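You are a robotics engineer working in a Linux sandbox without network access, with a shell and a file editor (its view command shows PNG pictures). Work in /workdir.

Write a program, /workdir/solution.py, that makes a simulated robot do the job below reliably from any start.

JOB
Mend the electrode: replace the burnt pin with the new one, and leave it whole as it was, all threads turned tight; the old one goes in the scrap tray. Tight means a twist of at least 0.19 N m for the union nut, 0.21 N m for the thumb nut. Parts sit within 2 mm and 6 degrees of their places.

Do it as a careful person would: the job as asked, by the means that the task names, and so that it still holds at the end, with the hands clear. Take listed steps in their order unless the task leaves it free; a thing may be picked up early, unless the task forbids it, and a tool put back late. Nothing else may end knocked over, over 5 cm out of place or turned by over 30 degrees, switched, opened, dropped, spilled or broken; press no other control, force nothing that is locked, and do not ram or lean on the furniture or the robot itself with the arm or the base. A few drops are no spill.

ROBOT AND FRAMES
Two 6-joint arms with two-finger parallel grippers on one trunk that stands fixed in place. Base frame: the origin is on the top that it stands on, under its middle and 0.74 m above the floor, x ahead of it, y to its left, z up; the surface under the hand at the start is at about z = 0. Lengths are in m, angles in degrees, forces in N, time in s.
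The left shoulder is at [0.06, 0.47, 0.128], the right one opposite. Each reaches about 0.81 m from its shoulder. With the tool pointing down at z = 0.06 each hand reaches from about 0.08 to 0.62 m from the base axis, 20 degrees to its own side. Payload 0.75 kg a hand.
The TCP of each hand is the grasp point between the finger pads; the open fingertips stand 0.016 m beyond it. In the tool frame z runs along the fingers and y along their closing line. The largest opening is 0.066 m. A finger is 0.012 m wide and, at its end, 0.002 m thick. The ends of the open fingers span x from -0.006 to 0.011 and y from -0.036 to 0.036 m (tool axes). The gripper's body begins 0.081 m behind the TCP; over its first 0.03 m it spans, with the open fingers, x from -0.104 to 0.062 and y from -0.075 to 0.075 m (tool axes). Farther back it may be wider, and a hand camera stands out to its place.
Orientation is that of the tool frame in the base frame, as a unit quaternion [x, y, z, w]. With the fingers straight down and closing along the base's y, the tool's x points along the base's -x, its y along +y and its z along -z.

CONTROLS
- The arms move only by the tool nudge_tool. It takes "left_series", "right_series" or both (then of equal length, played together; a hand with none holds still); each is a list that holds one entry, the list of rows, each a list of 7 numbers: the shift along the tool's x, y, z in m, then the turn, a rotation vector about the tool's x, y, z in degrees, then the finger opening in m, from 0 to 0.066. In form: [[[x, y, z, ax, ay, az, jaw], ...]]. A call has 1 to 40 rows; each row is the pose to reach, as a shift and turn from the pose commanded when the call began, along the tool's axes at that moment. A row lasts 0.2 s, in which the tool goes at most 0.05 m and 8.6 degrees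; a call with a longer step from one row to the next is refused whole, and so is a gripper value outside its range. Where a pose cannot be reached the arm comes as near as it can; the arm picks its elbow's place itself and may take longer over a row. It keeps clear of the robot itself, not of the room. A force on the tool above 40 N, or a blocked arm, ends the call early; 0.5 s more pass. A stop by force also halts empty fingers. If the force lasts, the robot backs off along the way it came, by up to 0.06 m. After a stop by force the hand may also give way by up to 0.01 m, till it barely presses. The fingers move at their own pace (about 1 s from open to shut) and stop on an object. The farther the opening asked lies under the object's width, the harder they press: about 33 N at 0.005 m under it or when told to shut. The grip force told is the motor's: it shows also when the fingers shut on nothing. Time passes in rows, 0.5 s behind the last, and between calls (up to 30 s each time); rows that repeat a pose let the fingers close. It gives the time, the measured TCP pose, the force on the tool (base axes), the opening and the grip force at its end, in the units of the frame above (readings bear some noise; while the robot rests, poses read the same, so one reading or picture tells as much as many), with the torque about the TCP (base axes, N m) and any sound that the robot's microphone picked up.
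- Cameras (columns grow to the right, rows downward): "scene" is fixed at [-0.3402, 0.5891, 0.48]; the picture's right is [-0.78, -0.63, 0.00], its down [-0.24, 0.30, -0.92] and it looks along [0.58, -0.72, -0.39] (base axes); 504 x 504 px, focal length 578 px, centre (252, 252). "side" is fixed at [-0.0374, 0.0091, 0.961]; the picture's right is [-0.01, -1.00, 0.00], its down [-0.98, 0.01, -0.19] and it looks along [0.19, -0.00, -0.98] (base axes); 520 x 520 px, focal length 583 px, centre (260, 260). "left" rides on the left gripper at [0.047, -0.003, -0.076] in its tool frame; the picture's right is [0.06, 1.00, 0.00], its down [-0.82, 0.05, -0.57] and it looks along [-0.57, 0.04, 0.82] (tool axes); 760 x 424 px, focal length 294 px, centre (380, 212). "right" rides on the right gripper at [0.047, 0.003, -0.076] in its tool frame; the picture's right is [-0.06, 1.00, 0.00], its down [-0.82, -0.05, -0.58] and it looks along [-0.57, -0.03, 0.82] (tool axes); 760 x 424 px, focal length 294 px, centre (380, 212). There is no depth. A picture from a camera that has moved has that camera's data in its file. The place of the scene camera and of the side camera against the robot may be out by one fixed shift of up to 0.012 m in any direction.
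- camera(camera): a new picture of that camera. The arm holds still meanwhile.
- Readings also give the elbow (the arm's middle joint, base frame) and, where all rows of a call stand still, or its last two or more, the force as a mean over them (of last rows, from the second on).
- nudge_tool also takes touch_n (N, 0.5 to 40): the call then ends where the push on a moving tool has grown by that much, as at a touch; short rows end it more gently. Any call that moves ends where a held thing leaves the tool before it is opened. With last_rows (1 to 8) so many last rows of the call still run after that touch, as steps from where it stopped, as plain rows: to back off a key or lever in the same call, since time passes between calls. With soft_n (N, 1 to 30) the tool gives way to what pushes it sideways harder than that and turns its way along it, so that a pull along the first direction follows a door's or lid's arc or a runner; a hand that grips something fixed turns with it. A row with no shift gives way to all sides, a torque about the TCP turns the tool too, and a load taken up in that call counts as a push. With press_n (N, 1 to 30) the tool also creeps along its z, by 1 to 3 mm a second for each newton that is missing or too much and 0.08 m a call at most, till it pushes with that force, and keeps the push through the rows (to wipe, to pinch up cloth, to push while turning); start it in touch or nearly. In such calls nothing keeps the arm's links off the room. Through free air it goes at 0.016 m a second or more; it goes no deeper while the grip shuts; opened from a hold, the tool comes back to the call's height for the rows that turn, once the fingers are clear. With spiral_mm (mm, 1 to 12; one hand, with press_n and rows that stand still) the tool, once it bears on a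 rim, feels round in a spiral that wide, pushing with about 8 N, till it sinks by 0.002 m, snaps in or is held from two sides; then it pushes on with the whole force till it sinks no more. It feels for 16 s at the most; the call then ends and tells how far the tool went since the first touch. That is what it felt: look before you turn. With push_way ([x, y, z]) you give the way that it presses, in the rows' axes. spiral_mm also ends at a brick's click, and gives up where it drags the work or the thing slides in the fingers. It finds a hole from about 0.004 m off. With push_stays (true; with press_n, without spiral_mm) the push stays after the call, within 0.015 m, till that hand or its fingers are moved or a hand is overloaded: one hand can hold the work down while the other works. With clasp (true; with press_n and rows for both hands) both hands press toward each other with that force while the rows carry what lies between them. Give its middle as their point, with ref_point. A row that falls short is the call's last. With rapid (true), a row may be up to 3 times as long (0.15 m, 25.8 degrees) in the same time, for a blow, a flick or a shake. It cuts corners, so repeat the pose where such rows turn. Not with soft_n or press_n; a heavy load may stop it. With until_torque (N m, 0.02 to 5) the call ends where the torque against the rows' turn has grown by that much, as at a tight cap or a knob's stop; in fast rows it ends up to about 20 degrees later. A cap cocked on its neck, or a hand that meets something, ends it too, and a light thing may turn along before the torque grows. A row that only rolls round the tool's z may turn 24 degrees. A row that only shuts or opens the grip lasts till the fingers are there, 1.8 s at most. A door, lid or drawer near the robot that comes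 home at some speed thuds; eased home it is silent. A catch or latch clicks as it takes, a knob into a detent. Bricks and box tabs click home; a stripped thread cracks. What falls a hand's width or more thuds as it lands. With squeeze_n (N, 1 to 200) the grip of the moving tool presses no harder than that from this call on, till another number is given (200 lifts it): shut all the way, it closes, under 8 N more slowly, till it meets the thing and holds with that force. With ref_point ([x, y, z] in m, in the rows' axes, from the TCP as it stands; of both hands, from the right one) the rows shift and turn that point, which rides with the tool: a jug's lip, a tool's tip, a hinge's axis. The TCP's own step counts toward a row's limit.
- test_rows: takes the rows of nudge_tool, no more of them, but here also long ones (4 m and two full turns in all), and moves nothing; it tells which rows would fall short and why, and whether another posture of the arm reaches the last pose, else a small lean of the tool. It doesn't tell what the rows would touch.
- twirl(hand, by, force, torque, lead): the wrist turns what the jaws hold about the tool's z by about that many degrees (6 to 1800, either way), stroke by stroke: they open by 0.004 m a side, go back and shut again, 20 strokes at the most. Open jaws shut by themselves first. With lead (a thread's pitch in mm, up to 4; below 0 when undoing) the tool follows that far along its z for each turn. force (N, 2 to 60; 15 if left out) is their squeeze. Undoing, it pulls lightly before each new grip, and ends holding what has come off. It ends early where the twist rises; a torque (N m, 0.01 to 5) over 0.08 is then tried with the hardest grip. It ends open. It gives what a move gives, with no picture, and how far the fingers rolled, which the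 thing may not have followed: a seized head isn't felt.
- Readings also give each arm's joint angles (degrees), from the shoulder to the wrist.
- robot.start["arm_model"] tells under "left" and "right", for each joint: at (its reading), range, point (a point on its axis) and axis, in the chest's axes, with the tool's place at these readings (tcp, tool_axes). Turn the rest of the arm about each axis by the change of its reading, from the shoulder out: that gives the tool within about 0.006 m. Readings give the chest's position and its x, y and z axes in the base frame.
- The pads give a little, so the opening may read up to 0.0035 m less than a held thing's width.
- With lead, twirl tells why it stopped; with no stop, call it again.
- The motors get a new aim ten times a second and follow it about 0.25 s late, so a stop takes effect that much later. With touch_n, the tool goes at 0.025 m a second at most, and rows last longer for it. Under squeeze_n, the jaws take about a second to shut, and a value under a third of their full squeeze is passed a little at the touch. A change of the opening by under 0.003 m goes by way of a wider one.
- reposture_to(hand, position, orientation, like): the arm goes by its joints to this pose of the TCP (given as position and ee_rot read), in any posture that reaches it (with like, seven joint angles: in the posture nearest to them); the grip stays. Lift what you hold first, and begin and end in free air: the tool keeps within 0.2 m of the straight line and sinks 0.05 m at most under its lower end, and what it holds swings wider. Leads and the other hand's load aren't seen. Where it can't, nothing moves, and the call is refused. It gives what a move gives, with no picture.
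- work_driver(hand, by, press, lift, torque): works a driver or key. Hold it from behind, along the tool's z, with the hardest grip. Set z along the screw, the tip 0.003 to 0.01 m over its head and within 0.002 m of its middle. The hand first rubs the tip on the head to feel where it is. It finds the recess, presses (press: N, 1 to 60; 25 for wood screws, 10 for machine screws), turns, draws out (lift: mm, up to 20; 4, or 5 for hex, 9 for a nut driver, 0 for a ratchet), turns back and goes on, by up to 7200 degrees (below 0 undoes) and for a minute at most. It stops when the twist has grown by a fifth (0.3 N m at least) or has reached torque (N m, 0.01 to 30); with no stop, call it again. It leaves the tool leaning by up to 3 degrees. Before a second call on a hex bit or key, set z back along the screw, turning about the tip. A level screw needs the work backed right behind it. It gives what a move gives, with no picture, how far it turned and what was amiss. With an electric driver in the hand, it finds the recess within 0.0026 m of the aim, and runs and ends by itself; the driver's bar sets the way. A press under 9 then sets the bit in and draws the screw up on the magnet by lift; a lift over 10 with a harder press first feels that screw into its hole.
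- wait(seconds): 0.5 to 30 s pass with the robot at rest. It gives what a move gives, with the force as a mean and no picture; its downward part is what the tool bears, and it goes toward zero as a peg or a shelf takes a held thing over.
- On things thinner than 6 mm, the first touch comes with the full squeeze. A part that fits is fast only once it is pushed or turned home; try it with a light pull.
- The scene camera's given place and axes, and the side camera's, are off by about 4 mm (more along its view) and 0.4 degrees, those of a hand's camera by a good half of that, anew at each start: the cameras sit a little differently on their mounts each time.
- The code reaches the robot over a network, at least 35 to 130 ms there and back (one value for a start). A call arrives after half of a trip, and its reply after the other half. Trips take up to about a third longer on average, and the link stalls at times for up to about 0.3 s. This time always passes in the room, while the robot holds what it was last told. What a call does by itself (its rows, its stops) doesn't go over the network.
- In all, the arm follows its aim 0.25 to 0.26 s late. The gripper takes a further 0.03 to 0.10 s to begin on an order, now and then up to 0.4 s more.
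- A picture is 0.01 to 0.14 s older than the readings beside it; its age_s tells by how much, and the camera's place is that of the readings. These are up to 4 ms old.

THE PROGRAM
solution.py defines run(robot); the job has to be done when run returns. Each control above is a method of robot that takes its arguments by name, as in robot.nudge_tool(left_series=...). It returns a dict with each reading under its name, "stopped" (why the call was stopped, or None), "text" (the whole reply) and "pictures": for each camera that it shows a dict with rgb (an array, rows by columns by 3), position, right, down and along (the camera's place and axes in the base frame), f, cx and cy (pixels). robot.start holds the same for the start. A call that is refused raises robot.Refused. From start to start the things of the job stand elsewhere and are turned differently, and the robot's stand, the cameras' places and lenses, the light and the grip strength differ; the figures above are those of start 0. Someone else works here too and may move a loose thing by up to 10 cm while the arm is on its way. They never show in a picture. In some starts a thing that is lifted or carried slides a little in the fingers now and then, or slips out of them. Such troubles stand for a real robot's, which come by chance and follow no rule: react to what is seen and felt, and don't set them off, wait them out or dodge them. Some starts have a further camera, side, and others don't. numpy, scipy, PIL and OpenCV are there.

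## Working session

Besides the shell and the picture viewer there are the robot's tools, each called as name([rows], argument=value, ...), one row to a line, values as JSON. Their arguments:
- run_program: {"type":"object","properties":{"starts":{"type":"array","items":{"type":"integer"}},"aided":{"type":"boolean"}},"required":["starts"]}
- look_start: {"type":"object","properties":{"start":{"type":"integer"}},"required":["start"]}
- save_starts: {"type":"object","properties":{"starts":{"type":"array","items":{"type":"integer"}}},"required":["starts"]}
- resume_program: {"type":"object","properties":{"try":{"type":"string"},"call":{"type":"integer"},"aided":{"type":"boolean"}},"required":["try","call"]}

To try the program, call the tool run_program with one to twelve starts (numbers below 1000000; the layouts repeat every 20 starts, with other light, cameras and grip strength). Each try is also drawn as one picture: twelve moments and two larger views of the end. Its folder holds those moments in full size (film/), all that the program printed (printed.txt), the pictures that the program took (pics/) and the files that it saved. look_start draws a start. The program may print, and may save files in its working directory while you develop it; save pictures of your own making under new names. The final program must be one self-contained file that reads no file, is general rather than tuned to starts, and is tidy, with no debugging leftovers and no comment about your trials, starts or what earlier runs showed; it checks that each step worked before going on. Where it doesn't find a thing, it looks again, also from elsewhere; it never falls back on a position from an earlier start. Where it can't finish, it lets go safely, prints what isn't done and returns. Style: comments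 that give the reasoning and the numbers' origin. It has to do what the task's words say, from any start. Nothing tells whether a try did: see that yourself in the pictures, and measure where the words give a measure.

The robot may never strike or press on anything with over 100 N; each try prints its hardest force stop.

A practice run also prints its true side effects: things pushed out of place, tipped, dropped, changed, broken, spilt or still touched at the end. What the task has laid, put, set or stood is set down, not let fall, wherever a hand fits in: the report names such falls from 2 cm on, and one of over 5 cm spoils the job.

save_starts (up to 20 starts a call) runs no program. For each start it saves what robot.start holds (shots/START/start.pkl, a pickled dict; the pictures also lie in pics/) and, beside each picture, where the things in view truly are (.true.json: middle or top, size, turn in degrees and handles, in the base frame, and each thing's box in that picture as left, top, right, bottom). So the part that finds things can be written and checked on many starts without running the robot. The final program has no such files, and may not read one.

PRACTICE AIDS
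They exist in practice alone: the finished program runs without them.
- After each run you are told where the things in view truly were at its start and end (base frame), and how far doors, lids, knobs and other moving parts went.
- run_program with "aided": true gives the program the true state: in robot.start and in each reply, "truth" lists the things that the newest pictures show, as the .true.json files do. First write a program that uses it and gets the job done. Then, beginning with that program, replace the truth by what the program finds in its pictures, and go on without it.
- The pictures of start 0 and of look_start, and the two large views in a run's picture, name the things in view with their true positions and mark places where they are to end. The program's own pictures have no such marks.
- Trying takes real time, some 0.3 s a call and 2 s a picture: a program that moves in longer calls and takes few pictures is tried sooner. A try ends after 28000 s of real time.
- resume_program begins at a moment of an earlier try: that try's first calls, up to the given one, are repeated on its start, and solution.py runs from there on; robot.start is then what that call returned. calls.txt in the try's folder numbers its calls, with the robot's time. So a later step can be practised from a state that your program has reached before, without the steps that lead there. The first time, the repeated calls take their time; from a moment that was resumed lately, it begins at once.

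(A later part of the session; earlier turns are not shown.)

```bash
cd /workdir; cat dev/p2_vis.py
```

```text
# ---------------------------------------------------------------- shapes and their edges

class Solid:
    """An upright piece of a thing, given in mm: a rectangle `core` (half sizes) rounded by r, so a
    disc where there is no core. `edges` names those that show well in a picture: t(op rim),
    b(ottom rim), s(ide outline of a round piece), h(ole rims on top), u(nderside hole rims)."""

    def __init__(self, z0, z1, r, edges, core=(0, 0), at=(0, 0), holes=(), r_top=None, hollow=False):
        self.z0, self.z1, self.r, self.edges, self.hollow = z0 * MM, z1 * MM, r * MM, edges, hollow
        self.r_top = self.r if r_top is None else r_top * MM
        self.core, self.at = np.array(core) * MM, np.array(at) * MM
        self.holes = [np.array(hole) * MM for hole in holes]

    def moved(self, shift):
        twin = copy.copy(self)
        twin.at, twin.z0, twin.z1 = self.at + shift[:2], self.z0 + shift[2], self.z1 + shift[2]
        return twin

    def radius(self, z):
        return self.r + (self.r_top - self.r) * (z - self.z0) / (self.z1 - self.z0)

    @staticmethod
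    def rim(centre, core, r, z, step):
        points, ways = [], []
        for k, corner in enumerate([(1, 1), (-1, 1), (-1, -1), (1, -1)]):
            count = max(1, round(r * np.pi / 2 / step))
            arc = (k + (np.arange(count) + 0.5) / count) * np.pi / 2
            along = np.arange(step / 2, 2 * core[k % 2], step)
            a = np.r_[arc, np.full(len(along), (k + 1) * np.pi / 2)]
            way = np.c_[-np.sin(a), np.cos(a)]
            points.append(centre + core * corner + r * np.c_[np.cos(a), np.sin(a)]
                          + np.r_[0 * arc, along][:, None] * way)
            ways.append(way)
        points, ways = np.vstack(points), np.vstack(ways)
        return np.c_[points, np.full(len(points), z)], np.c_[ways, np.zeros(len(ways))]

    def edge_points(self, eye, step):
        """Points on the edges, `step` apart, with the edges' directions."""
        if 't' in self.edges:
            yield self.rim(self.at, self.core, self.r_top, self.z1, step)
        if 'b' in self.edges:
            yield self.rim(self.at, self.core, self.r, self.z0, step)
        for kind, z in (('h', self.z1), ('u', self.z0)):
            if kind in self.edges:
                for x, y, r in self.holes:
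                    yield self.rim(self.at + [x, y], np.zeros(2), r, z, step)
        to_eye = eye[:2] - self.at
        if 's' in self.edges and np.hypot(*to_eye) > abs(self.radius(eye[2])):
            count = max(1, int((self.z1 - self.z0) / step))
            for side in (1, -1):
                a = np.arctan2(to_eye[1], to_eye[0]) + side * np.arccos(self.radius(eye[2]) / np.hypot(*to_eye))
                out = np.array([np.cos(a), np.sin(a)])
                foot, top = np.r_[self.at + self.r * out, self.z0], np.r_[self.at + self.r_top * out, self.z1]
                yield line_points(foot, top, count)

    def cloud(self):
        """Points all over the piece, close enough that a finger can't slip between them."""
        levels = np.linspace(self.z0, self.z1, int((self.z1 - self.z0) / 0.012) + 2)
        points = [self.rim(self.at, self.core, self.radius(z), z, 0.004)[0] for z in levels]
        if not self.hollow:
            x, y = np.meshgrid(*(np.linspace(-half, half, int(half / 0.003) + 1) for half in self.core))
            points.append(np.c_[x.ravel(), y.ravel(), np.full(x.size, self.z1)] + [*self.at, 0])
        return np.vstack(points)

    def contains(self, points, grow):
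        xy, z = points[..., :2] - self.at, points[..., 2]
        inside = np.linalg.norm(np.maximum(np.abs(xy) - self.core, 0), axis=-1) < self.radius(z) + grow
        for x, y, r in self.holes:
            inside &= np.linalg.norm(xy - [x, y], axis=-1) > r - grow
        return inside & (z > self.z0 - grow - 1e-6) & (z < self.z1 + grow + 1e-6) & (not self.hollow)

    def hides(self, points, eye, grow):
        """Which lines of sight from the points to the eye pass through this piece."""
        sight = eye - points
        rise = np.where(np.abs(sight[:, 2]) < 1e-9, 1e-9, sight[:, 2])
        ends = (np.array([[self.z0 - grow], [self.z1 + grow]]) - points[:, 2]) / rise
        first, last = np.clip(ends.min(0), 0, 1), np.clip(ends.max(0), 0, 1)
        # The point nearest to the axis is among those tried, so a thin post is not stepped over.
        nearest = ((self.at - points[:, :2]) * sight[:, :2]).sum(1) / ((sight[:, :2] ** 2).sum(1) + 1e-12)
        t = np.c_[np.linspace(first, last, 7).T, np.clip(nearest, first, last)]
        return self.contains(points[:, None] + t[..., None] * sight[:, None], grow).any(1) & (last > first)


def line_points(a, b, count):
    share = (np.arange(count)[:, None] + 0.5) / count
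    return a + share * (b - a), np.tile((b - a) / np.linalg.norm(b - a), (count, 1))


class Lines:
    """Straight edges that hide nothing: the outline of the fingers."""

    def __init__(self, ends):
        self.ends = ends
        self.at, self.z1 = np.zeros(2), 0.0

    def edge_points(self, eye, step):
        for a, b in self.ends:
            yield line_points(a, b, int(np.linalg.norm(b - a) / step) + 1)

    def hides(self, points, eye, grow):
        return np.zeros(len(points), bool)


# Three edges of the finger on the tool's +y side, in mm from the middle of its closed tip's plane
# (x, y, z of both ends), triangulated from pictures at several openings: the far edge of its inner
# face, its tip, and the near edge of its back.
FINGER_EDGES = np.array([[[-2.7, 0.34, 12.0], [-17.77, 4.46, -30.0]],
                         [[-0.35, -0.1, 15.39], [7.15, 0.02, 15.65]],
                         [[9.1, 3.4, 12.0], [15.45, 17.68, -20.0]]]) * MM


def finger_edges(opening):
    return [Lines([(ends + [0, opening / 2, 0]) * [1, side, 1] for ends in FINGER_EDGES for side in (1, -1)])]


# ---------------------------------------------------------------- fitting shapes to a picture

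FARTHEST_SLIDE = 48   # px: 9 degrees of the camera's view, more than the hand is ever read wrong


class View:
    """A hand camera's picture with its colour gradients. Poses given to it are in the camera's frame."""

    def __init__(self, picture):
        self.rgb = np.asarray(picture['rgb'])
        self.f = picture['f']
        self.centre = np.array([picture['cx'], picture['cy']]) - 0.5   # pixel 0 spans 0 to 1
        self.size = np.array(self.rgb.shape[1::-1])
        self.blind = np.zeros(self.rgb.shape[:2], np.uint8)
        smooth = cv2.GaussianBlur(self.rgb.astype(np.float32), (0, 0), 0.8)
        grey = smooth.mean(2, keepdims=True)
        # Hue counts double, since shade changes the brightness but not the hue; dividing by the
        # brightness around makes the gradients the same in any light.
        mixed = grey + 2 * cv2.GaussianBlur(smooth - grey, (0, 0), 0.7)
        gain = 1 / (cv2.GaussianBlur(grey, (0, 0), 2.0)[..., None] + 30) / np.sqrt(3) / 8
        self.gx = cv2.Sobel(mixed, cv2.CV_32F, 1, 0) * gain
        self.gy = cv2.Sobel(mixed, cv2.CV_32F, 0, 1) * gain
        self.edge_maps = None

    def edgy(self, above):
        """The pixels where the colour changes faster than `above`."""
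        return (self.gx ** 2 + self.gy ** 2).sum(2) > above ** 2

    def tinted(self, tint):
        """The pixels whose hue lies in the range `tint` (degrees), and that are clearly coloured."""
        hue, saturation, _ = cv2.split(cv2.cvtColor(cv2.blur(self.rgb, (3, 3)) / np.float32(255), cv2.COLOR_RGB2HSV))
        return ((hue - tint[0]) % 360 < tint[1] - tint[0]) & (saturation > 0.38)

    def outline(self, points, grow=0):
        """The pixels inside the hull of the points."""
        mask = np.zeros_like(self.blind)
        points = points[points[:, 2] > 0.01]
        if len(points) > 2:
            hull = cv2.convexHull(np.clip(self.project(points), -3000, 3000).round().astype(np.int32))
            cv2.fillConvexPoly(mask, hull, 1)
            if grow:
                cv2.polylines(mask, [hull], True, 1, 2 * grow)
        return mask > 0

    def near_edges(self, T, shape, reach):
        """The pixels within `reach` of the shape's edges."""
        mask = np.zeros_like(self.blind)
        u, v = self.project(apply(T, self.visible_edges(T, shape, ())[0])).round().astype(int).T
        mask[v, u] = 1
        return cv2.dilate(mask, np.ones((2 * reach + 1,) * 2)) > 0

    def patches(self, mask, radius, least):
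        """The middles of the patches of about that radius (px) that the mask fills by the share `least`."""
        small = cv2.resize((mask & (self.blind == 0)).astype(np.float32), None, fx=0.25, fy=0.25,
                           interpolation=cv2.INTER_AREA)
        filled = cv2.GaussianBlur(small, (0, 0), radius / 6, borderType=cv2.BORDER_CONSTANT)
        side = int(radius / 4) * 2 + 3
        v, u = np.nonzero((filled == cv2.dilate(filled, np.ones((side, side)))) & (filled > least))
        return (np.c_[u, v] * 4 + 1.5)[np.argsort(-filled[v, u])]

    def project(self, points):
        return self.centre + self.f * points[..., :2] / np.maximum(points[..., 2:], 1e-4)

    def shows(self, points):
        """Which points lie in the picture and not behind the fingers."""
        uv = self.project(points)
        ok = (points[..., 2] > 0.02) & (uv > 2).all(-1) & (uv < self.size - 3).all(-1)
        u, v = np.round(uv[ok]).astype(int).T
        ok[ok] = self.blind[v, u] == 0
        return ok

    def mask_fingers(self, tool, opening):
        """Blinds all beyond each finger's outline, the gripper's dark body included."""
        for side in (1, -1):
            inner, tip, back = (FINGER_EDGES + [0, opening / 2, 0]) * [1, side, 1]
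            outline = self.project(apply(tool, np.array(
                [inner[0] + 1.6 * (inner[1] - inner[0]), inner[0], tip[0] - [MM, 0, 0], tip[1] + [MM, 0, 0],
                 back[0], back[1]])))
            outward = np.sign(outline[-1, 0] - outline[3, 0]) * 2000
            corners = np.vstack([outline, outline[-1] + [outward, -0.06 * abs(outward)],
                                 outline[0] + [outward, 500], outline[0] + [0, 500]])
            cv2.fillPoly(self.blind, [np.round(corners).astype(np.int32)], 1)
        self.blind = cv2.dilate(self.blind, np.ones((7, 7), np.uint8))

    def visible_edges(self, T, shape, others):
        """Points about 3 px apart on the edges of `shape` that nothing in `others` (shape, pose) hides."""
        eye = inv(T)[:3, 3]
        found = [edge for solid in shape for edge in solid.edge_points(
            eye, 3 * np.linalg.norm(eye - [*solid.at, solid.z1]) / self.f)]
        points, ways = (np.vstack(column) for column in zip(*found))
        ok = self.shows(apply(T, points))
        for solids, back, grow in [(shape, np.eye(4), -0.15 * MM)] + [
                (solids, inv(at) @ T, 0.3 * MM) for solids, at in others]:
            for solid in solids:
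                ok[ok] = ~solid.hides(apply(back, points[ok]), apply(back, eye), grow)
        return points[ok], ways[ok]

    def linearise(self, T, points, ways):
        """Each point's pixel, the edge's normal there, and how a twist of the thing moves it along that."""
        seen = apply(T, points)
        uv = self.project(seen)
        along = self.project(seen + 1e-4 * ways @ T[:3, :3].T) - uv
        normal = along[:, ::-1] * [1, -1] / (np.linalg.norm(along, axis=1, keepdims=True) + 1e-12)
        rate = self.f / seen[:, 2:] * np.c_[normal, -(normal * seen[:, :2]).sum(1) / seen[:, 2]] @ T[:3, :3]
        return uv, normal, np.c_[rate, np.cross(points, rate)]

    def edges_near(self, uv, normal, reach):
        """Where along each normal the picture has an edge running the right way, and how clear it is."""
        offsets = np.arange(-reach, reach + 0.01, 0.5)
        at = (uv[:, None] + offsets[None, :, None] * normal[:, None]).astype(np.float32)
        gx, gy = (cv2.remap(g, at[..., 0], at[..., 1], cv2.INTER_CUBIC) for g in (self.gx, self.gy))
        nx, ny = normal[:, 0, None, None], normal[:, 1, None, None]
        across, along = np.linalg.norm(gx * nx + gy * ny, axis=2), np.linalg.norm(gy * nx - gx * ny, axis=2)
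        before, here, after = across[:, :-2], across[:, 1:-1], across[:, 2:]
        peak = (here > before) & (here >= after) & (here > 1.8 * along[:, 1:-1])
        where = offsets[1:-1] + peak * 0.25 * (after - before) / np.maximum(2 * here - before - after, 1e-9)
        # Grain and the bench's mottling stay under about 0.012; from 0.05 on an edge is beyond doubt.
        return where, peak * np.clip((here - 0.012) / 0.04, 0, 1) * 1.5 * np.sqrt(here / (here + 0.1))

    def fit(self, expected, doubt, shape, others, start, scales):
        """Draws the shape onto the edges near it, with a reach that shrinks through `scales` (px).
        `doubt` is the covariance of its twist from `expected`."""
        T, prior = start, np.linalg.inv(doubt)
        for scale in scales:
            points, ways = self.visible_edges(T, shape, others)
            if len(points) < 12:
                return Fit(T)
            uv, normal, J = self.linearise(T, points, ways)
            where, clear = self.edges_near(uv, normal, int(3 * scale + 1))
            pull, x = prior @ untwist(inv(expected) @ T), np.zeros(6)
            for _ in range(5):
                vote = clear * np.exp(-0.5 * ((where - (J @ x)[:, None]) / scale) ** 2)
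                goal = (vote * where).sum(1) / (vote.sum(1) + 1e-9)
                hit = vote.sum(1) / (vote.sum(1) + 0.15)
                weight = hit / (6 * scale ** 2)   # neighbours err alike: six points count as one
                information = J.T @ (weight[:, None] * J)
                x = np.linalg.solve(information + prior, J.T @ (weight * goal) - pull)
            T = T @ twist(x)
        return Fit(T, hit.mean(), len(points), information, J.T @ (weight * (goal - J @ x)))

    def slide(self, T, shape, reach, others=()):
        """Slides the shape's outline over the picture by up to `reach` px, to where most of it lies on
        edges. The pose is turned about the camera to match."""
        points, ways = self.visible_edges(T, shape, others)
        if len(points) < 12:
            return Fit(T)
        uv, normal, _ = self.linearise(T, points, ways)
        if self.edge_maps is None:
            self.edge_maps = []
            for a in np.arange(8) * np.pi / 8:
                across = np.linalg.norm(self.gx * np.cos(a) + self.gy * np.sin(a), axis=2)
                along = np.linalg.norm(self.gy * np.cos(a) - self.gx * np.sin(a), axis=2)
                clear = np.clip((across - 1.5 * along - 0.01) / 0.04, 0, 1).astype(np.float32) * (self.blind == 0)
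                clear = cv2.GaussianBlur(cv2.dilate(clear, np.ones((3, 3))), (0, 0), 1.2)
                self.edge_maps.append(np.pad(clear, FARTHEST_SLIDE))
        reach = int(min(reach, FARTHEST_SLIDE))
        bins = np.round(np.arctan2(normal[:, 1], normal[:, 0]) / np.pi * 8).astype(int) % 8
        score = sum(self.edge_maps[k][v - reach:v + reach + 1, u - reach:u + reach + 1]
                    for (u, v), k in zip(np.round(uv).astype(int) + FARTHEST_SLIDE, bins))
        shift = np.array(np.unravel_index(score.argmax(), score.shape))[::-1] - reach
        was, now = self.ray(uv.mean(0)), self.ray(uv.mean(0) + shift)
        return Fit(pose(rot=turn(np.cross(was, now))) @ T, score.max() / len(points), len(points))

    def match(self, expected, doubt, shape, others, slide=True):
        """Fits the shape; where the doubt is more than the fit can bridge, it is first slid into place."""
        blur = self.f * np.sqrt(np.linalg.eigvalsh(doubt[:3, :3]).max()) / np.linalg.norm(expected[:3, 3])
        start = self.slide(expected, shape, 3 * blur, others).T if slide and blur > 3 else expected
        return self.fit(expected, doubt, shape, others, start, (5, 3, 2, 1.4, 1, 0.7)[0 if blur > 8 else 1:])

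    def ray(self, uv):
        way = np.r_[(np.array(uv) - self.centre) / self.f, 1]
        return way / np.linalg.norm(way)


class Fit:
    """A fitted pose, the share of the model's edge points that found an edge, their count, and what
    the picture alone says of the pose (information and pull on its twist)."""

    def __init__(self, T, share=0.0, count=0, information=np.zeros((6, 6)), pull=np.zeros(6)):
        self.T, self.share, self.count, self.information, self.pull = T, share, count, information, pull

    @property
    def score(self):
        """Of two poses, the better one explains more edges without asking for some that aren't there."""
        return self.count * (self.share - 0.45)
```

```bash
cd /workdir; cat dev/p3_arm.py; cat dev/p4_things.py
```

```text
# ---------------------------------------------------------------- one arm: true pose and exact moves

# The camera in the tool's frame, as the task gives it (mm, and the picture's right and line of sight).
MOUNTS = {'left': ((47, -3, -76), (0.0598, 0.9982, 0), (-0.5738, 0.0349, 0.8183)),
          'right': ((47, 3, -76), (-0.0598, 0.9982, 0), (-0.5738, -0.0349, 0.8183))}
JOINTS = [0, 1, 3, 4, 5, 6]   # the third of the seven listed joints is fixed
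WIDE_OPEN = 0.066
# How far each joint stays behind its command through friction, as seen in slow steps to and fro.
SLACK = np.array([0.15, 0.65, 0.42, 0.15, 0.25, 0.2]) * DEG


class Trouble(Exception):
    """A step could not be done."""


class Slipped(Trouble):
    """The part has left the fingers."""


class Arm:
    """Knows where the hand truly is. The readings are put right by 20 unknowns, learnt from pictures:
    the joints' zeros (6), the sag of shoulder and elbow with reach (2), the arm's stand against the
    jig (6) and the camera's seat on the hand (6)."""

    def __init__(self, robot, name):
        self.robot, self.name = robot, name
        model, chest = robot.start['arm_model'][name], np.array(robot.start['chest position'])
        self.home = np.array(model['at'])[JOINTS] * DEG
        self.limits = np.array(model['range'])[JOINTS] * DEG
        self.points = np.array(model['point'])[JOINTS] + chest
        self.axes = np.array(model['axis'])[JOINTS]
        self.axes /= np.linalg.norm(self.axes, axis=1, keepdims=True)
        self.home_tool = pose(robot.start[name + '_position'],
                              Rotation.from_matrix(np.array(model['tool_axes']).T).as_matrix())
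        self.shoulder = self.points[1]
        self.side = np.sign(self.shoulder[1])
        self.clockwise = np.sign(self.axes[5] @ self.home_tool[:3, 2])   # the arms are mirror images
        place, right, along = (np.array(v, float) for v in MOUNTS[name])
        self.mount = pose(place * MM, Rotation.from_matrix(np.c_[right, np.cross(along, right), along]).as_matrix())
        self.errors = np.zeros(20)
        # The task's 2 to 6 degrees at the tool come to about 1.5 degrees a joint. The stand is loose
        # along the bench, because the jig's place is fixed from a first, rough sighting.
        self.prior = np.diag(1 / np.r_[np.array([0.7, 0.7, 1, 1.5, 1.5, 2]) * DEG, 0.01, 0.01,
                                       np.array([25, 25, 1]) * MM, np.array([0.3, 0.3, 4]) * DEG,
                                       [1.7 * MM] * 3, [0.2 * DEG] * 3] ** 2)
        self.doubt = np.linalg.inv(self.prior)
        self.sightings = []
        self.holding, self.in_hand, self.practised = None, None, False
        self.take(robot.start)
        self.jaw = min(WIDE_OPEN, self.opening)
        # Rows count from the commanded pose, which is never told: it is tracked for each joint,
        # together with the joint's slack, by a Kalman filter.
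        self.command, self.slack = self.q.copy(), SLACK.copy()
        self.track = np.array([np.diag([s / 2, s / 4]) ** 2 for s in SLACK])

    # ---- kinematics

    def chain(self, q):
        """The tool's pose for joint angles q, and the joints' axes and points."""
        T, axes, points = np.eye(4), [], []
        for axis, point, angle in zip(self.axes, self.points, q - self.home):
            axes.append(T[:3, :3] @ axis)
            points.append(apply(T, point))
            rot = turn(axis * angle)
            T = T @ pose(point - rot @ point, rot)
        return T @ self.home_tool, np.array(axes), np.array(points)

    def model(self, q, errors):
        """The true tool pose for the readings q, and its twist (tool axes) per joint and per unknown."""
        _, axes, points = self.chain(q)
        lever = (np.cross(points[4] - points[1:3], [0, 0, -1]) * axes[1:3]).sum(1)
        T, axes, points = self.chain(q + errors[:6] + np.r_[0, lever * errors[6:8], 0, 0, 0])
        per_joint = adjoint(inv(T)) @ np.c_[np.cross(points, axes), axes].T
        T = twist(errors[8:14]) @ T
        return T, per_joint, np.c_[per_joint, per_joint[:, 1:3] * lever, adjoint(inv(T))]

    def solve(self, goal, q, errors):
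        """Joint angles near q that bring the tool to the goal, or None if there are none."""
        for _ in range(30):
            T, per_joint, _ = self.model(q, errors)
            miss = untwist(inv(T) @ goal)
            if np.abs(miss).max() < 1e-5:
                return q
            step = np.linalg.solve(per_joint.T @ per_joint + 1e-6 * np.eye(6), per_joint.T @ miss)
            q = q + step / max(1, np.abs(step).max() / 0.4)
        return None

    def take(self, reply):
        """Keeps a reply's readings. The angles come in 0.1 degrees, the pose finer: so use the pose."""
        self.reply = reply
        read = pose(reply[self.name + '_position'], Rotation.from_quat(reply[self.name + '_ee_rot']).as_matrix())
        q = np.array(reply[self.name + '_joint angles'])[JOINTS] * DEG
        fine = self.solve(read, q, np.zeros(20))
        self.q = q if fine is None else fine
        self.opening = reply[self.name + '_opening']
        self.torque = reply[self.name + '_wrist_torque'][2]

    @property
    def tool(self):
        return self.model(self.q, self.errors)[0]

    @property
    def calibrated(self):
        return any(q is not None for q, *_ in self.sightings)

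    @property
    def rolled(self):
        """The last joint's angle, clockwise from above."""
        return self.clockwise * self.q[5]

    @property
    def lens(self):
        """The camera in the tool's frame."""
        return self.mount @ twist(self.errors[14:])

    # ---- learning from pictures

    def look(self):
        view = View(self.robot.camera(camera=self.name)['pictures'][self.name])
        view.arm, view.q, view.opening = self, self.q, self.opening
        if all(q is not None for q, *_ in self.sightings) and not self.holding:
            self.learn_lens(view)
        view.mask_fingers(inv(self.lens), self.opening)
        return view

    def camera(self, view):
        """Where the camera stood for this picture, by all that has been learnt up to now."""
        return self.model(view.q, self.errors)[0] @ self.lens

    def expect(self, q, thing, errors):
        """A thing's pose in the camera's frame, and how it twists with each unknown. With q None the
        thing is the tool itself."""
        lens = self.mount @ twist(errors[14:])
        if q is None:
            return inv(lens), -np.c_[np.zeros((6, 14)), adjoint(lens)]
        tool, _, per_unknown = self.model(q, errors)
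        back = inv(thing) @ tool
        return inv(back @ lens), -np.c_[adjoint(back) @ per_unknown, adjoint(back @ lens)]

    def learn(self, q, thing, fit):
        """Adds a sighting and fits the unknowns anew. The model is good near where it was fitted, so
        a sighting counts the less the farther from here it was made; one that is at odds with the
        rest counts less too."""
        weak = np.linalg.inv(spread(20, 10))
        self.sightings.append((q, thing, fit.T @ twist(np.linalg.solve(fit.information + weak, fit.pull)),
                               np.linalg.inv(fit.information + weak)))
        for round_ in range(4):
            here = self.tool
            normal, right = self.prior.copy(), -self.prior @ self.errors
            for q, thing, seen, noise in self.sightings[:6] + self.sightings[6:][-24:]:
                expected, J = self.expect(q, thing, self.errors)
                if q is not None:
                    tool = thing @ inv(expected) @ inv(self.lens)
                    away = untwist(inv(here) @ tool)
                    away = np.linalg.norm(away[:3]) + 0.02 * np.linalg.norm(away[3:])
                    carry = adjoint(inv(thing) @ tool)
                    noise = noise + carry @ spread(0.1 + 8 * away, 0.08 + 2 * away) @ carry.T
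                weight = np.linalg.inv(noise)
                miss = untwist(inv(expected) @ seen)
                if round_:
                    weight = weight / (1 + miss @ weight @ miss / 12)
                normal += J.T @ weight @ J
                right += J.T @ weight @ miss
            self.errors = self.errors + np.linalg.solve(normal, right)
        self.doubt = np.linalg.inv(normal)

    def learn_lens(self, view):
        """Finds the camera's seat from where the empty fingers show in its picture."""
        expected, J = self.expect(None, None, self.errors)
        fit = view.fit(expected, J @ self.doubt @ J.T, finger_edges(view.opening), (), expected,
                       (10, 8, 6, 4, 2.5, 1.5, 1, 0.7))
        if fit.share > 0.75:
            self.learn(None, None, fit)

    # ---- moving

    def posture(self, goal):
        """Joint angles for the goal with the wrist bent down and clear of all stops, or None."""
        q = np.r_[self.q[:3], 0, 80 * DEG, 0]
        q[5] = self.clockwise * wrap(yaw_of(self.chain(q)[0]) - yaw_of(goal))
        q = self.solve(goal, q, self.errors)
        if q is not None:
            q[5] = wrap(q[5])
            # Nearly stretched (elbow under 25 degrees) or with a straight wrist, small moves of the tool
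            # take large ones of the joints.
            if (np.abs(q - self.limits.mean(1)) < np.ptp(self.limits, axis=1) / 2 - 6 * DEG).all() \
                    and q[2] > 25 * DEG and q[4] > 15 * DEG:
                return q
        return None

    def play(self, rows, **options):
        """Plays rows and tells whether they ran to their end."""
        try:
            self.take(self.robot.nudge_tool(**{self.name + '_series': [np.array(rows, float).tolist()]}, **options))
        except self.robot.Refused as refusal:
            raise Trouble(f'a move of the {self.name} arm was refused: {refusal}') from None
        if self.reply['stopped']:
            self.lose_track()
        if self.holding and (self.opening < 0.003 or 'left the tool' in (self.reply['stopped'] or '')):
            raise Slipped(f'the {self.holding.name} slipped out of the {self.name} hand')
        return not self.reply['stopped']

    def send(self, commands, **options):
        """Plays commanded joint angles as rows."""
        while commands:
            back, rows = inv(self.chain(self.command)[0]), []
            for q in commands[:40]:
                x = untwist(back @ self.chain(q)[0])
                if np.linalg.norm(x[3:]) > 165 * DEG:   # past a half turn the rotation vector would flip
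                    break
                rows.append([*x[:3], *x[3:] / DEG, self.jaw])
            if not self.play(rows, **options):
                return False
            self.command, commands = commands[len(rows) - 1].copy(), commands[len(rows):]
        return True

    def lose_track(self):
        """After a call that set the command by itself, take it to be where the arm is."""
        self.command = self.q.copy()
        self.track[:, 0, 0] += self.slack ** 2

    def path(self, goals, step):
        """Joint angles along straight lines through the goals, `step` apart, easing in at the end."""
        path, start = [self.q], self.tool
        for goal in goals:
            x = untwist(inv(start) @ goal)
            count = int(np.ceil(max(np.linalg.norm(x[:3]) / step, np.linalg.norm(x[3:]) / (7 * DEG), 1)))
            shares = list(np.arange(1, count + 1) / count)
            if goal is goals[-1] and np.linalg.norm(x[:3]) > 0.004:
                shares[-1:] = [1 - 0.35 / count, 1 - 0.1 / count, 1]
            for share in shares:
                q = self.solve(start @ twist(share * x), path[-1], self.errors)
                if q is None:
                    raise Trouble(f'the {self.name} arm does not reach {goal[:3, 3].round(3)}')
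                path.append(q)
            start = goal

    def move(self, *goals, step=0.025, free=True, **options):
        """Moves the true tool through the goals. Each joint is commanded ahead by its slack; at the end
        the command is taken back to the middle of the slack, so that the arm neither creeps on nor
        leans. `free` says that nothing will hold it back, so its lag tells the command and the slack."""
        path = self.path(goals, step)
        way, mark, commands = np.zeros(6), path[0].copy(), []
        for q in path[1:]:
            moved = np.abs(q - mark) > 0.02 * DEG
            way[moved], mark[moved] = np.sign(q - mark)[moved], q[moved]
            commands.append(q + way * self.slack)
        commands += [commands[-1]] * 2 + [path[-1]]
        if not self.send(self.thin(commands), **options):
            return False
        self.track[:, 0, 0] += (0.04 * DEG) ** 2 + (0.004 * np.abs(path[-1] - path[0])) ** 2
        self.track[:, 1, 1] += (0.03 * SLACK) ** 2
        for j in np.nonzero(free * way)[0]:
            # The joint stopped one true slack short of the command that was held.
            h = np.array([1, -way[j]])
            gain = self.track[j] @ h / (h @ self.track[j] @ h + (0.06 * DEG) ** 2)
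            shift, more = gain * (self.q[j] - path[-1][j])
            self.command[j] += shift
            self.slack[j] = np.clip(self.slack[j] + more, 0.5 * SLACK[j], 2.5 * SLACK[j])
            self.track[j] -= np.outer(gain, h @ self.track[j])
        return True

    def thin(self, commands):
        """Splits each step that is longer than a row may be (0.05 m, 8.6 degrees)."""
        rows, last = [], self.command
        for q in commands:
            x = untwist(inv(self.chain(last)[0]) @ self.chain(q)[0])
            count = int(max(np.linalg.norm(x[:3]) / 0.045, np.linalg.norm(x[3:]) / (8 * DEG))) + 1
            rows += [last + (q - last) * k / count for k in range(1, count + 1)]
            last = q
        return rows

    def miss(self, goal):
        """How far the tool is from the goal: the shift in the base's axes, and the angle."""
        tool = self.tool
        return goal[:3, 3] - tool[:3, 3], np.linalg.norm(untwist(inv(tool) @ goal)[3:])

    def settle(self, goal, within=0.5 * MM):
        """Corrects until the tool stands on the goal; the height may be off by twice as much."""
        for _ in range(5):
            shift, angle = self.miss(goal)
            if np.hypot(*shift[:2]) < within and abs(shift[2]) < 2 * within and angle < within / MM * DEG:
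                return
            self.move(goal)

    def set_jaw(self, jaw):
        self.jaw = min(jaw, WIDE_OPEN)
        self.play([[0, 0, 0, 0, 0, 0, self.jaw]] * 2)

    def roll(self, angle, jaw, rise=0.0, rate=23 * DEG, hold=0, **options):
        """Sets the jaw, then turns the last joint alone (clockwise from above if positive), rising along
        the tool's axis as a nut does on its thread."""
        self.jaw = jaw
        shares = [*np.linspace(0, 1, int(abs(angle) / rate) + 2), *[1] * hold]
        if not self.play([[0, 0, -rise * share, 0, 0, angle * share / DEG, jaw] for share in shares], **options):
            return False
        self.command = self.solve(self.chain(self.command)[0] @ pose(-rise * UP), self.command, np.zeros(20))
        self.command = self.command + [0, 0, 0, 0, 0, self.clockwise * angle]
        return True


# ---------------------------------------------------------------- the things of the job

# Hues in degrees. The bench and the steel parts have too little colour to count as any of them.
RED, BROWN, COPPER, BRASS = (-12, 11), (12, 32), (12, 36), (34, 66)


class Thing:
    """A thing with its shape, its pose T (None while unknown), its tint, the tilts in degrees that it
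    can rest at, and the turn after which it looks the same (0 if it is round)."""

    def __init__(self, name, shape, tint=None, rests=(0,), period=0, T=None):
        self.name, self.shape, self.tint, self.rests, self.period, self.T = name, shape, tint, rests, period, T
        self.astray = False   # true when it has fallen, or is for another reason not at T
        self.clouds = [solid.cloud() for solid in shape]
        self.cloud = np.vstack(self.clouds)
        self.low, self.high = self.cloud.min(0), self.cloud.max(0)
        self.middle = (self.low + self.high) / 2
        self.size = np.linalg.norm(self.high - self.middle)

    @property
    def place(self):
        return apply(self.T, self.middle)

    def resting(self, xy, floor, rot):
        """Its pose when it lies turned by rot on a floor of that height, with its middle over xy."""
        return pose([*(xy[:2] - (rot @ self.middle)[:2]), floor - (self.cloud @ rot[2]).min()], rot)

    def turns(self, tilt):
        """The ways it can be turned at this tilt, close enough for a fit to bridge the gaps."""
        period = self.period if tilt % 180 == 0 else 360
        return [turn(yaw * DEG * UP) @ turn([0, tilt * DEG, 0])
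                for yaw in np.arange(0, max(period, 1), 10 if self.size > 0.03 else 20)]


class Part(Thing):
    """A part of the electrode. In mm: its seat on the jig (x, z), the height at which its foot comes
    free of the rest, its width between the fingers, the TCP's height over its foot for a grip from
    above, the height of the place to grip it by when it has fallen over, and the lift at which the
    loose part inside it, if taken along, can still drop back. A nut has a thread: its pitch in mm
    and the number of turns."""

    def __init__(self, name, shape, tint, rests, seat, free, width, grip, belly, parted=0, thread=None, tight=0,
                 period=0):
        super().__init__(name, shape, tint, rests, period)
        self.seat = pose([seat[0] * MM, 0, seat[1] * MM])
        self.free, self.width, self.grip, self.belly, self.parted = np.array([free, width, grip, belly, parted]) * MM
        self.pitch, self.turns_on = (thread[0] * MM, thread[1]) if thread else (0, 0)
        # Where it comes to rest when it is dropped into place: a nut on the start of its thread.
        self.loose = raised(self.seat, self.pitch * self.turns_on)
        # In the tool's frame when it is gripped from above, on the middle of the pads.
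        self.upright_hold = inv(fingers_down([PAD[0], 0, self.grip], 0))
        self.undone = 0.0   # turns from its seat
        self.jaw, self.tight = min(self.width + 0.014, WIDE_OPEN), tight

    def gap(self, T, points):
        """How near it comes at pose T to the points or to the bench."""
        return min(box_gap(apply(inv(T), points), self.low, self.high), apply(T, corners(self.low, self.high))[:, 2].min())


# All sizes are in mm, measured from hand camera pictures taken from several sides. The jig's frame is on
# the bench under the electrode's axis, with x along the plate.
STUDS = (58, -58)
PLATE_TOP, TRAY_FLOOR, HOLDER_FLOOR = 10 * MM, 4 * MM, 4 * MM
JIG = ([Solid(0, 9.3, 1.5, 'tb', core=(84, 54)), Solid(10, 26, 21, ''), Solid(26, 59.9, 14.9, 'th', holes=[(0, 0, 8.9)])]
       + [Solid(10, 11, 7.4, 't', at=(x, y)) for x in (-75, 75) for y in (-45, 45)]
       + [Solid(10, 72, 8, 'tbs', at=(x, 0)) for x in STUDS] + [Solid(72, 96.8, 3.9, 't', at=(x, 0), r_top=3) for x in STUDS])
TRAY = [Solid(0, 3.9, 8, '', core=(57, 42)), Solid(0, 27.5, 8, 't', core=(57, 42), hollow=True)]
HOLDER = [Solid(0, 16, 5, 'tbh', core=(20, 20), holes=[(0, 0, 8.8)])]
PIN = [Solid(0, 10, 8, 'tbs'), Solid(10, 56, 5, 's'), Solid(56, 66, 5, 'st', r_top=1.2)]
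SLEEVE = [Solid(0, 24, 8, 'tbshu', holes=[(0, 0, 5.45)])]
FACE = [Solid(0, 3.6, 14.75, 'tbsu', holes=[(0, 0, 8.9)]), Solid(3.6, 27.8, 11.9, 'tbsh', holes=[(0, 0, 5.75)])]
UNION_NUT = [Solid(0, 12, 20.7, 'bsu', holes=[(0, 0, 15.4)]), Solid(12, 17.9, 20.7, 'tshu', holes=[(0, 0, 12.8)])]
GUARD = [Solid(0, 9.6, 6.9, 'tbh', core=(65, 18), holes=[(0, 0, 14.2)] + [(x, 0, 4.8) for x in STUDS])]
THUMB_NUT = [Solid(0, 6, 8.9, 'tbsu', holes=[(0, 0, 4.4)]), Solid(6, 17.9, 13.7, 'tbsh', holes=[(0, 0, 4.4)])]
# The robot's trunk: a foot, and a pole that leans back by 1 in 3.
TRUNK = [Solid(0, 50, 48, ''), Solid(50, 95, 40, '')] + [
    Solid(z, z + 10, 19, '', at=((90 - z) / 3, 0)) for z in range(95, 500, 10)]
ARM_FOOT = [Solid(0, 60, 110, ''), Solid(60, 200, 75, '')]   # with the shoulder on it


# ---------------------------------------------------------------- room for the hand

TIP = 0.0155                            # the fingertips' z in the tool's frame
PAD = np.array([0.003, 0.0, 0.0115])    # the middle of the pads near the tips, which is where they bear
# The gripper's body fills the span that the task gives only as a cross, as pictures of it show: the
# fingers' rail, the wrist with its bracket, and the camera.
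HAND_BOXES = np.array([[[-28, -75, -112], [28, 75, -68]], [[-104, -32, -200], [45, 32, -81]],
                       [[30, -15, -110], [62, 15, -62]]]) * MM


def box_gap(points, low, high):
    """How near the points come to the box; below 0 if one is inside."""
    out = np.maximum(low - points, points - high)
    return (np.linalg.norm(np.maximum(out, 0), axis=1) + np.minimum(out.max(1), 0)).min(initial=1)


def corners(low, high):
    return np.stack(np.meshgrid(*np.c_[low, high]), -1).reshape(-1, 3)


def hand_gaps(tool, jaw, points):
    """How near the fingers come to the points or to the bench, and how near the rest of the hand. The
    fingertips may graze the bench, so they count as 4 mm farther from it than they are."""
    points = apply(inv(tool), points)
    x, y, z = points.T
    back = np.clip(TIP - z, 0, 0.09)   # the fingers widen from their tips by the slopes of FINGER_EDGES
    fingers = np.max([-0.001 - 0.37 * back - x, x - 0.0085 - 0.2 * back, z - TIP, -0.081 - z,
                      jaw / 2 - np.abs(y), np.abs(y) - jaw / 2 - 0.002 - 0.45 * back], axis=0)
    tips = apply(tool, corners([-0.001, -jaw / 2, TIP], [0.0085, jaw / 2, TIP]))
    return np.array([min(fingers.min(initial=1), tips[:, 2].min() + 0.004),
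                     min(min(box_gap(points, *box), apply(tool, corners(*box))[:, 2].min()) for box in HAND_BOXES)])


class Bench:
    """A map of where the bench is bare, in cells of 5 mm."""

    CELL, LOW, HIGH = 0.005, np.array([-0.3, -0.55]), np.array([0.6, 0.55])

    def __init__(self, views, jig, things):
        x, y = np.meshgrid(*(np.arange(a, b, self.CELL) for a, b in zip(self.LOW, self.HIGH)), indexing='ij')
        self.cells = np.stack([x, y, 0 * x], -1)
        bare = np.zeros(x.shape, np.uint8)
        for view in views:
            back = inv(view.arm.camera(view))
            seen = apply(back, self.cells)
            ok = view.shows(seen)
            u, v = view.project(seen[ok]).round().astype(int).T
            bare[ok] |= self.bare_pixels(view, view.outline(apply(back @ jig.T, jig.cloud), 15))[v, u]
        # Under the known things the bench is taken to go on, since they are reckoned with by their shapes.
        for thing in things:
            points = apply(thing.T, thing.cloud)
            hull = cv2.convexHull(np.stack(self.index(points[points[:, 2] < 0.1])[::-1], 1).astype(np.int32))
            cv2.fillConvexPoly(bare, hull, 1)
            cv2.polylines(bare, [hull], True, 1, 5)
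        bare = cv2.morphologyEx(bare, cv2.MORPH_CLOSE, np.ones((5, 5), np.uint8))
        self.room = cv2.distanceTransform(bare, cv2.DIST_L2, 5) * self.CELL
        # What is wider than 75 mm, half as much again as the holder, is the leaflet or lies beyond the bench.
        wide = cv2.morphologyEx(1 - bare, cv2.MORPH_OPEN, cv2.getStructuringElement(cv2.MORPH_ELLIPSE, (15, 15)))
        self.foreign = cv2.dilate(wide, np.ones((3, 3)))
        # What else stands there is of unknown height. It is taken to rise from its border by 2 in 1, a little
        # steeper than the leaflet leans, up to the leaflet's 0.27 m. That faces the work, and its sides are upright.
        depth = cv2.distanceTransform(1 - bare, cv2.DIST_L2, 5)
        rows, middle = np.arange(len(bare))[:, None], self.index(jig.place[None])[0][0]
        ahead = rows - np.maximum.accumulate(np.where(wide & (rows > middle), 0, rows))
        behind = np.minimum.accumulate(np.where(wide & (rows < middle), len(bare), rows)[::-1])[::-1] - rows
        # Spread by 40 mm sideways, this also holds at the sides of a leaflet that is turned by 17 degrees.
        depth = np.maximum(depth, wide * cv2.dilate((ahead + behind).astype(np.float32), np.ones((1, 17))))
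        heights = np.minimum(2 * self.CELL * depth, 0.27)[::3, ::3]
        beside = np.maximum(cv2.erode(heights, np.ones((3, 3))), self.CELL)
        self.cloud = np.vstack([(self.cells[::3, ::3] + (heights - down)[..., None] * UP)[heights - down >= beside]
                                for down in np.arange(0, 0.27, 0.035)])

    @staticmethod
    def bare_pixels(view, near_jig):
        """The bench is the patch without edges that lies around the jig, and any other of the same colour."""
        smooth = ~cv2.dilate(view.edgy(0.035).astype(np.uint8), np.ones((3, 3))).astype(bool) & (view.blind == 0)
        count, labels, stats, _ = cv2.connectedComponentsWithStats(smooth.astype(np.uint8), connectivity=4)
        contact = np.bincount(labels[near_jig], minlength=count)
        large = [k for k in np.argsort(-contact) if k and stats[k, cv2.CC_STAT_AREA] > 1500]
        if not large or not contact[large[0]]:
            return np.zeros_like(smooth)
        colours = np.log([view.rgb[labels == k].mean(0) + 1 for k in large])
        return np.isin(labels, [k for k, colour in zip(large, colours)
                                if np.abs(colour - colours[0]).max() < 0.25 and np.ptp(colour - colours[0]) < 0.06])

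    def foreign_pixels(self, view):
        """The pixels that show the leaflet's foot or what lies beyond the bench."""
        back = inv(view.arm.camera(view))
        to_camera = np.c_[back[:3, [1, 0]] * self.CELL, apply(back, np.r_[self.LOW, 0])]
        lens = np.c_[view.f * np.eye(3)[:, :2], [*view.centre, 1]]
        return cv2.warpPerspective(self.foreign, lens @ to_camera, view.blind.shape[::-1], borderValue=1) > 0

    def index(self, points):
        return tuple(np.clip(((points[:, :2] - self.LOW) / self.CELL).round().astype(int),
                             0, np.array(self.cells.shape[:2]) - 1).T)

    def room_at(self, points):
        """How far the points are from the border of the bare bench."""
        return self.room[self.index(points)]

    def open_between(self, a, b):
        return not self.foreign[self.index(np.linspace(a, b, 50))].any()

    def surrounds(self, point, radius):
        """Whether much of a circle round the point is bare bench, as it is not round the leaflet's pictures."""
        a = np.arange(16) * np.pi / 8
        return (self.room_at(point[:2] + radius * np.c_[np.cos(a), np.sin(a)]) > 0).mean() > 0.45
```

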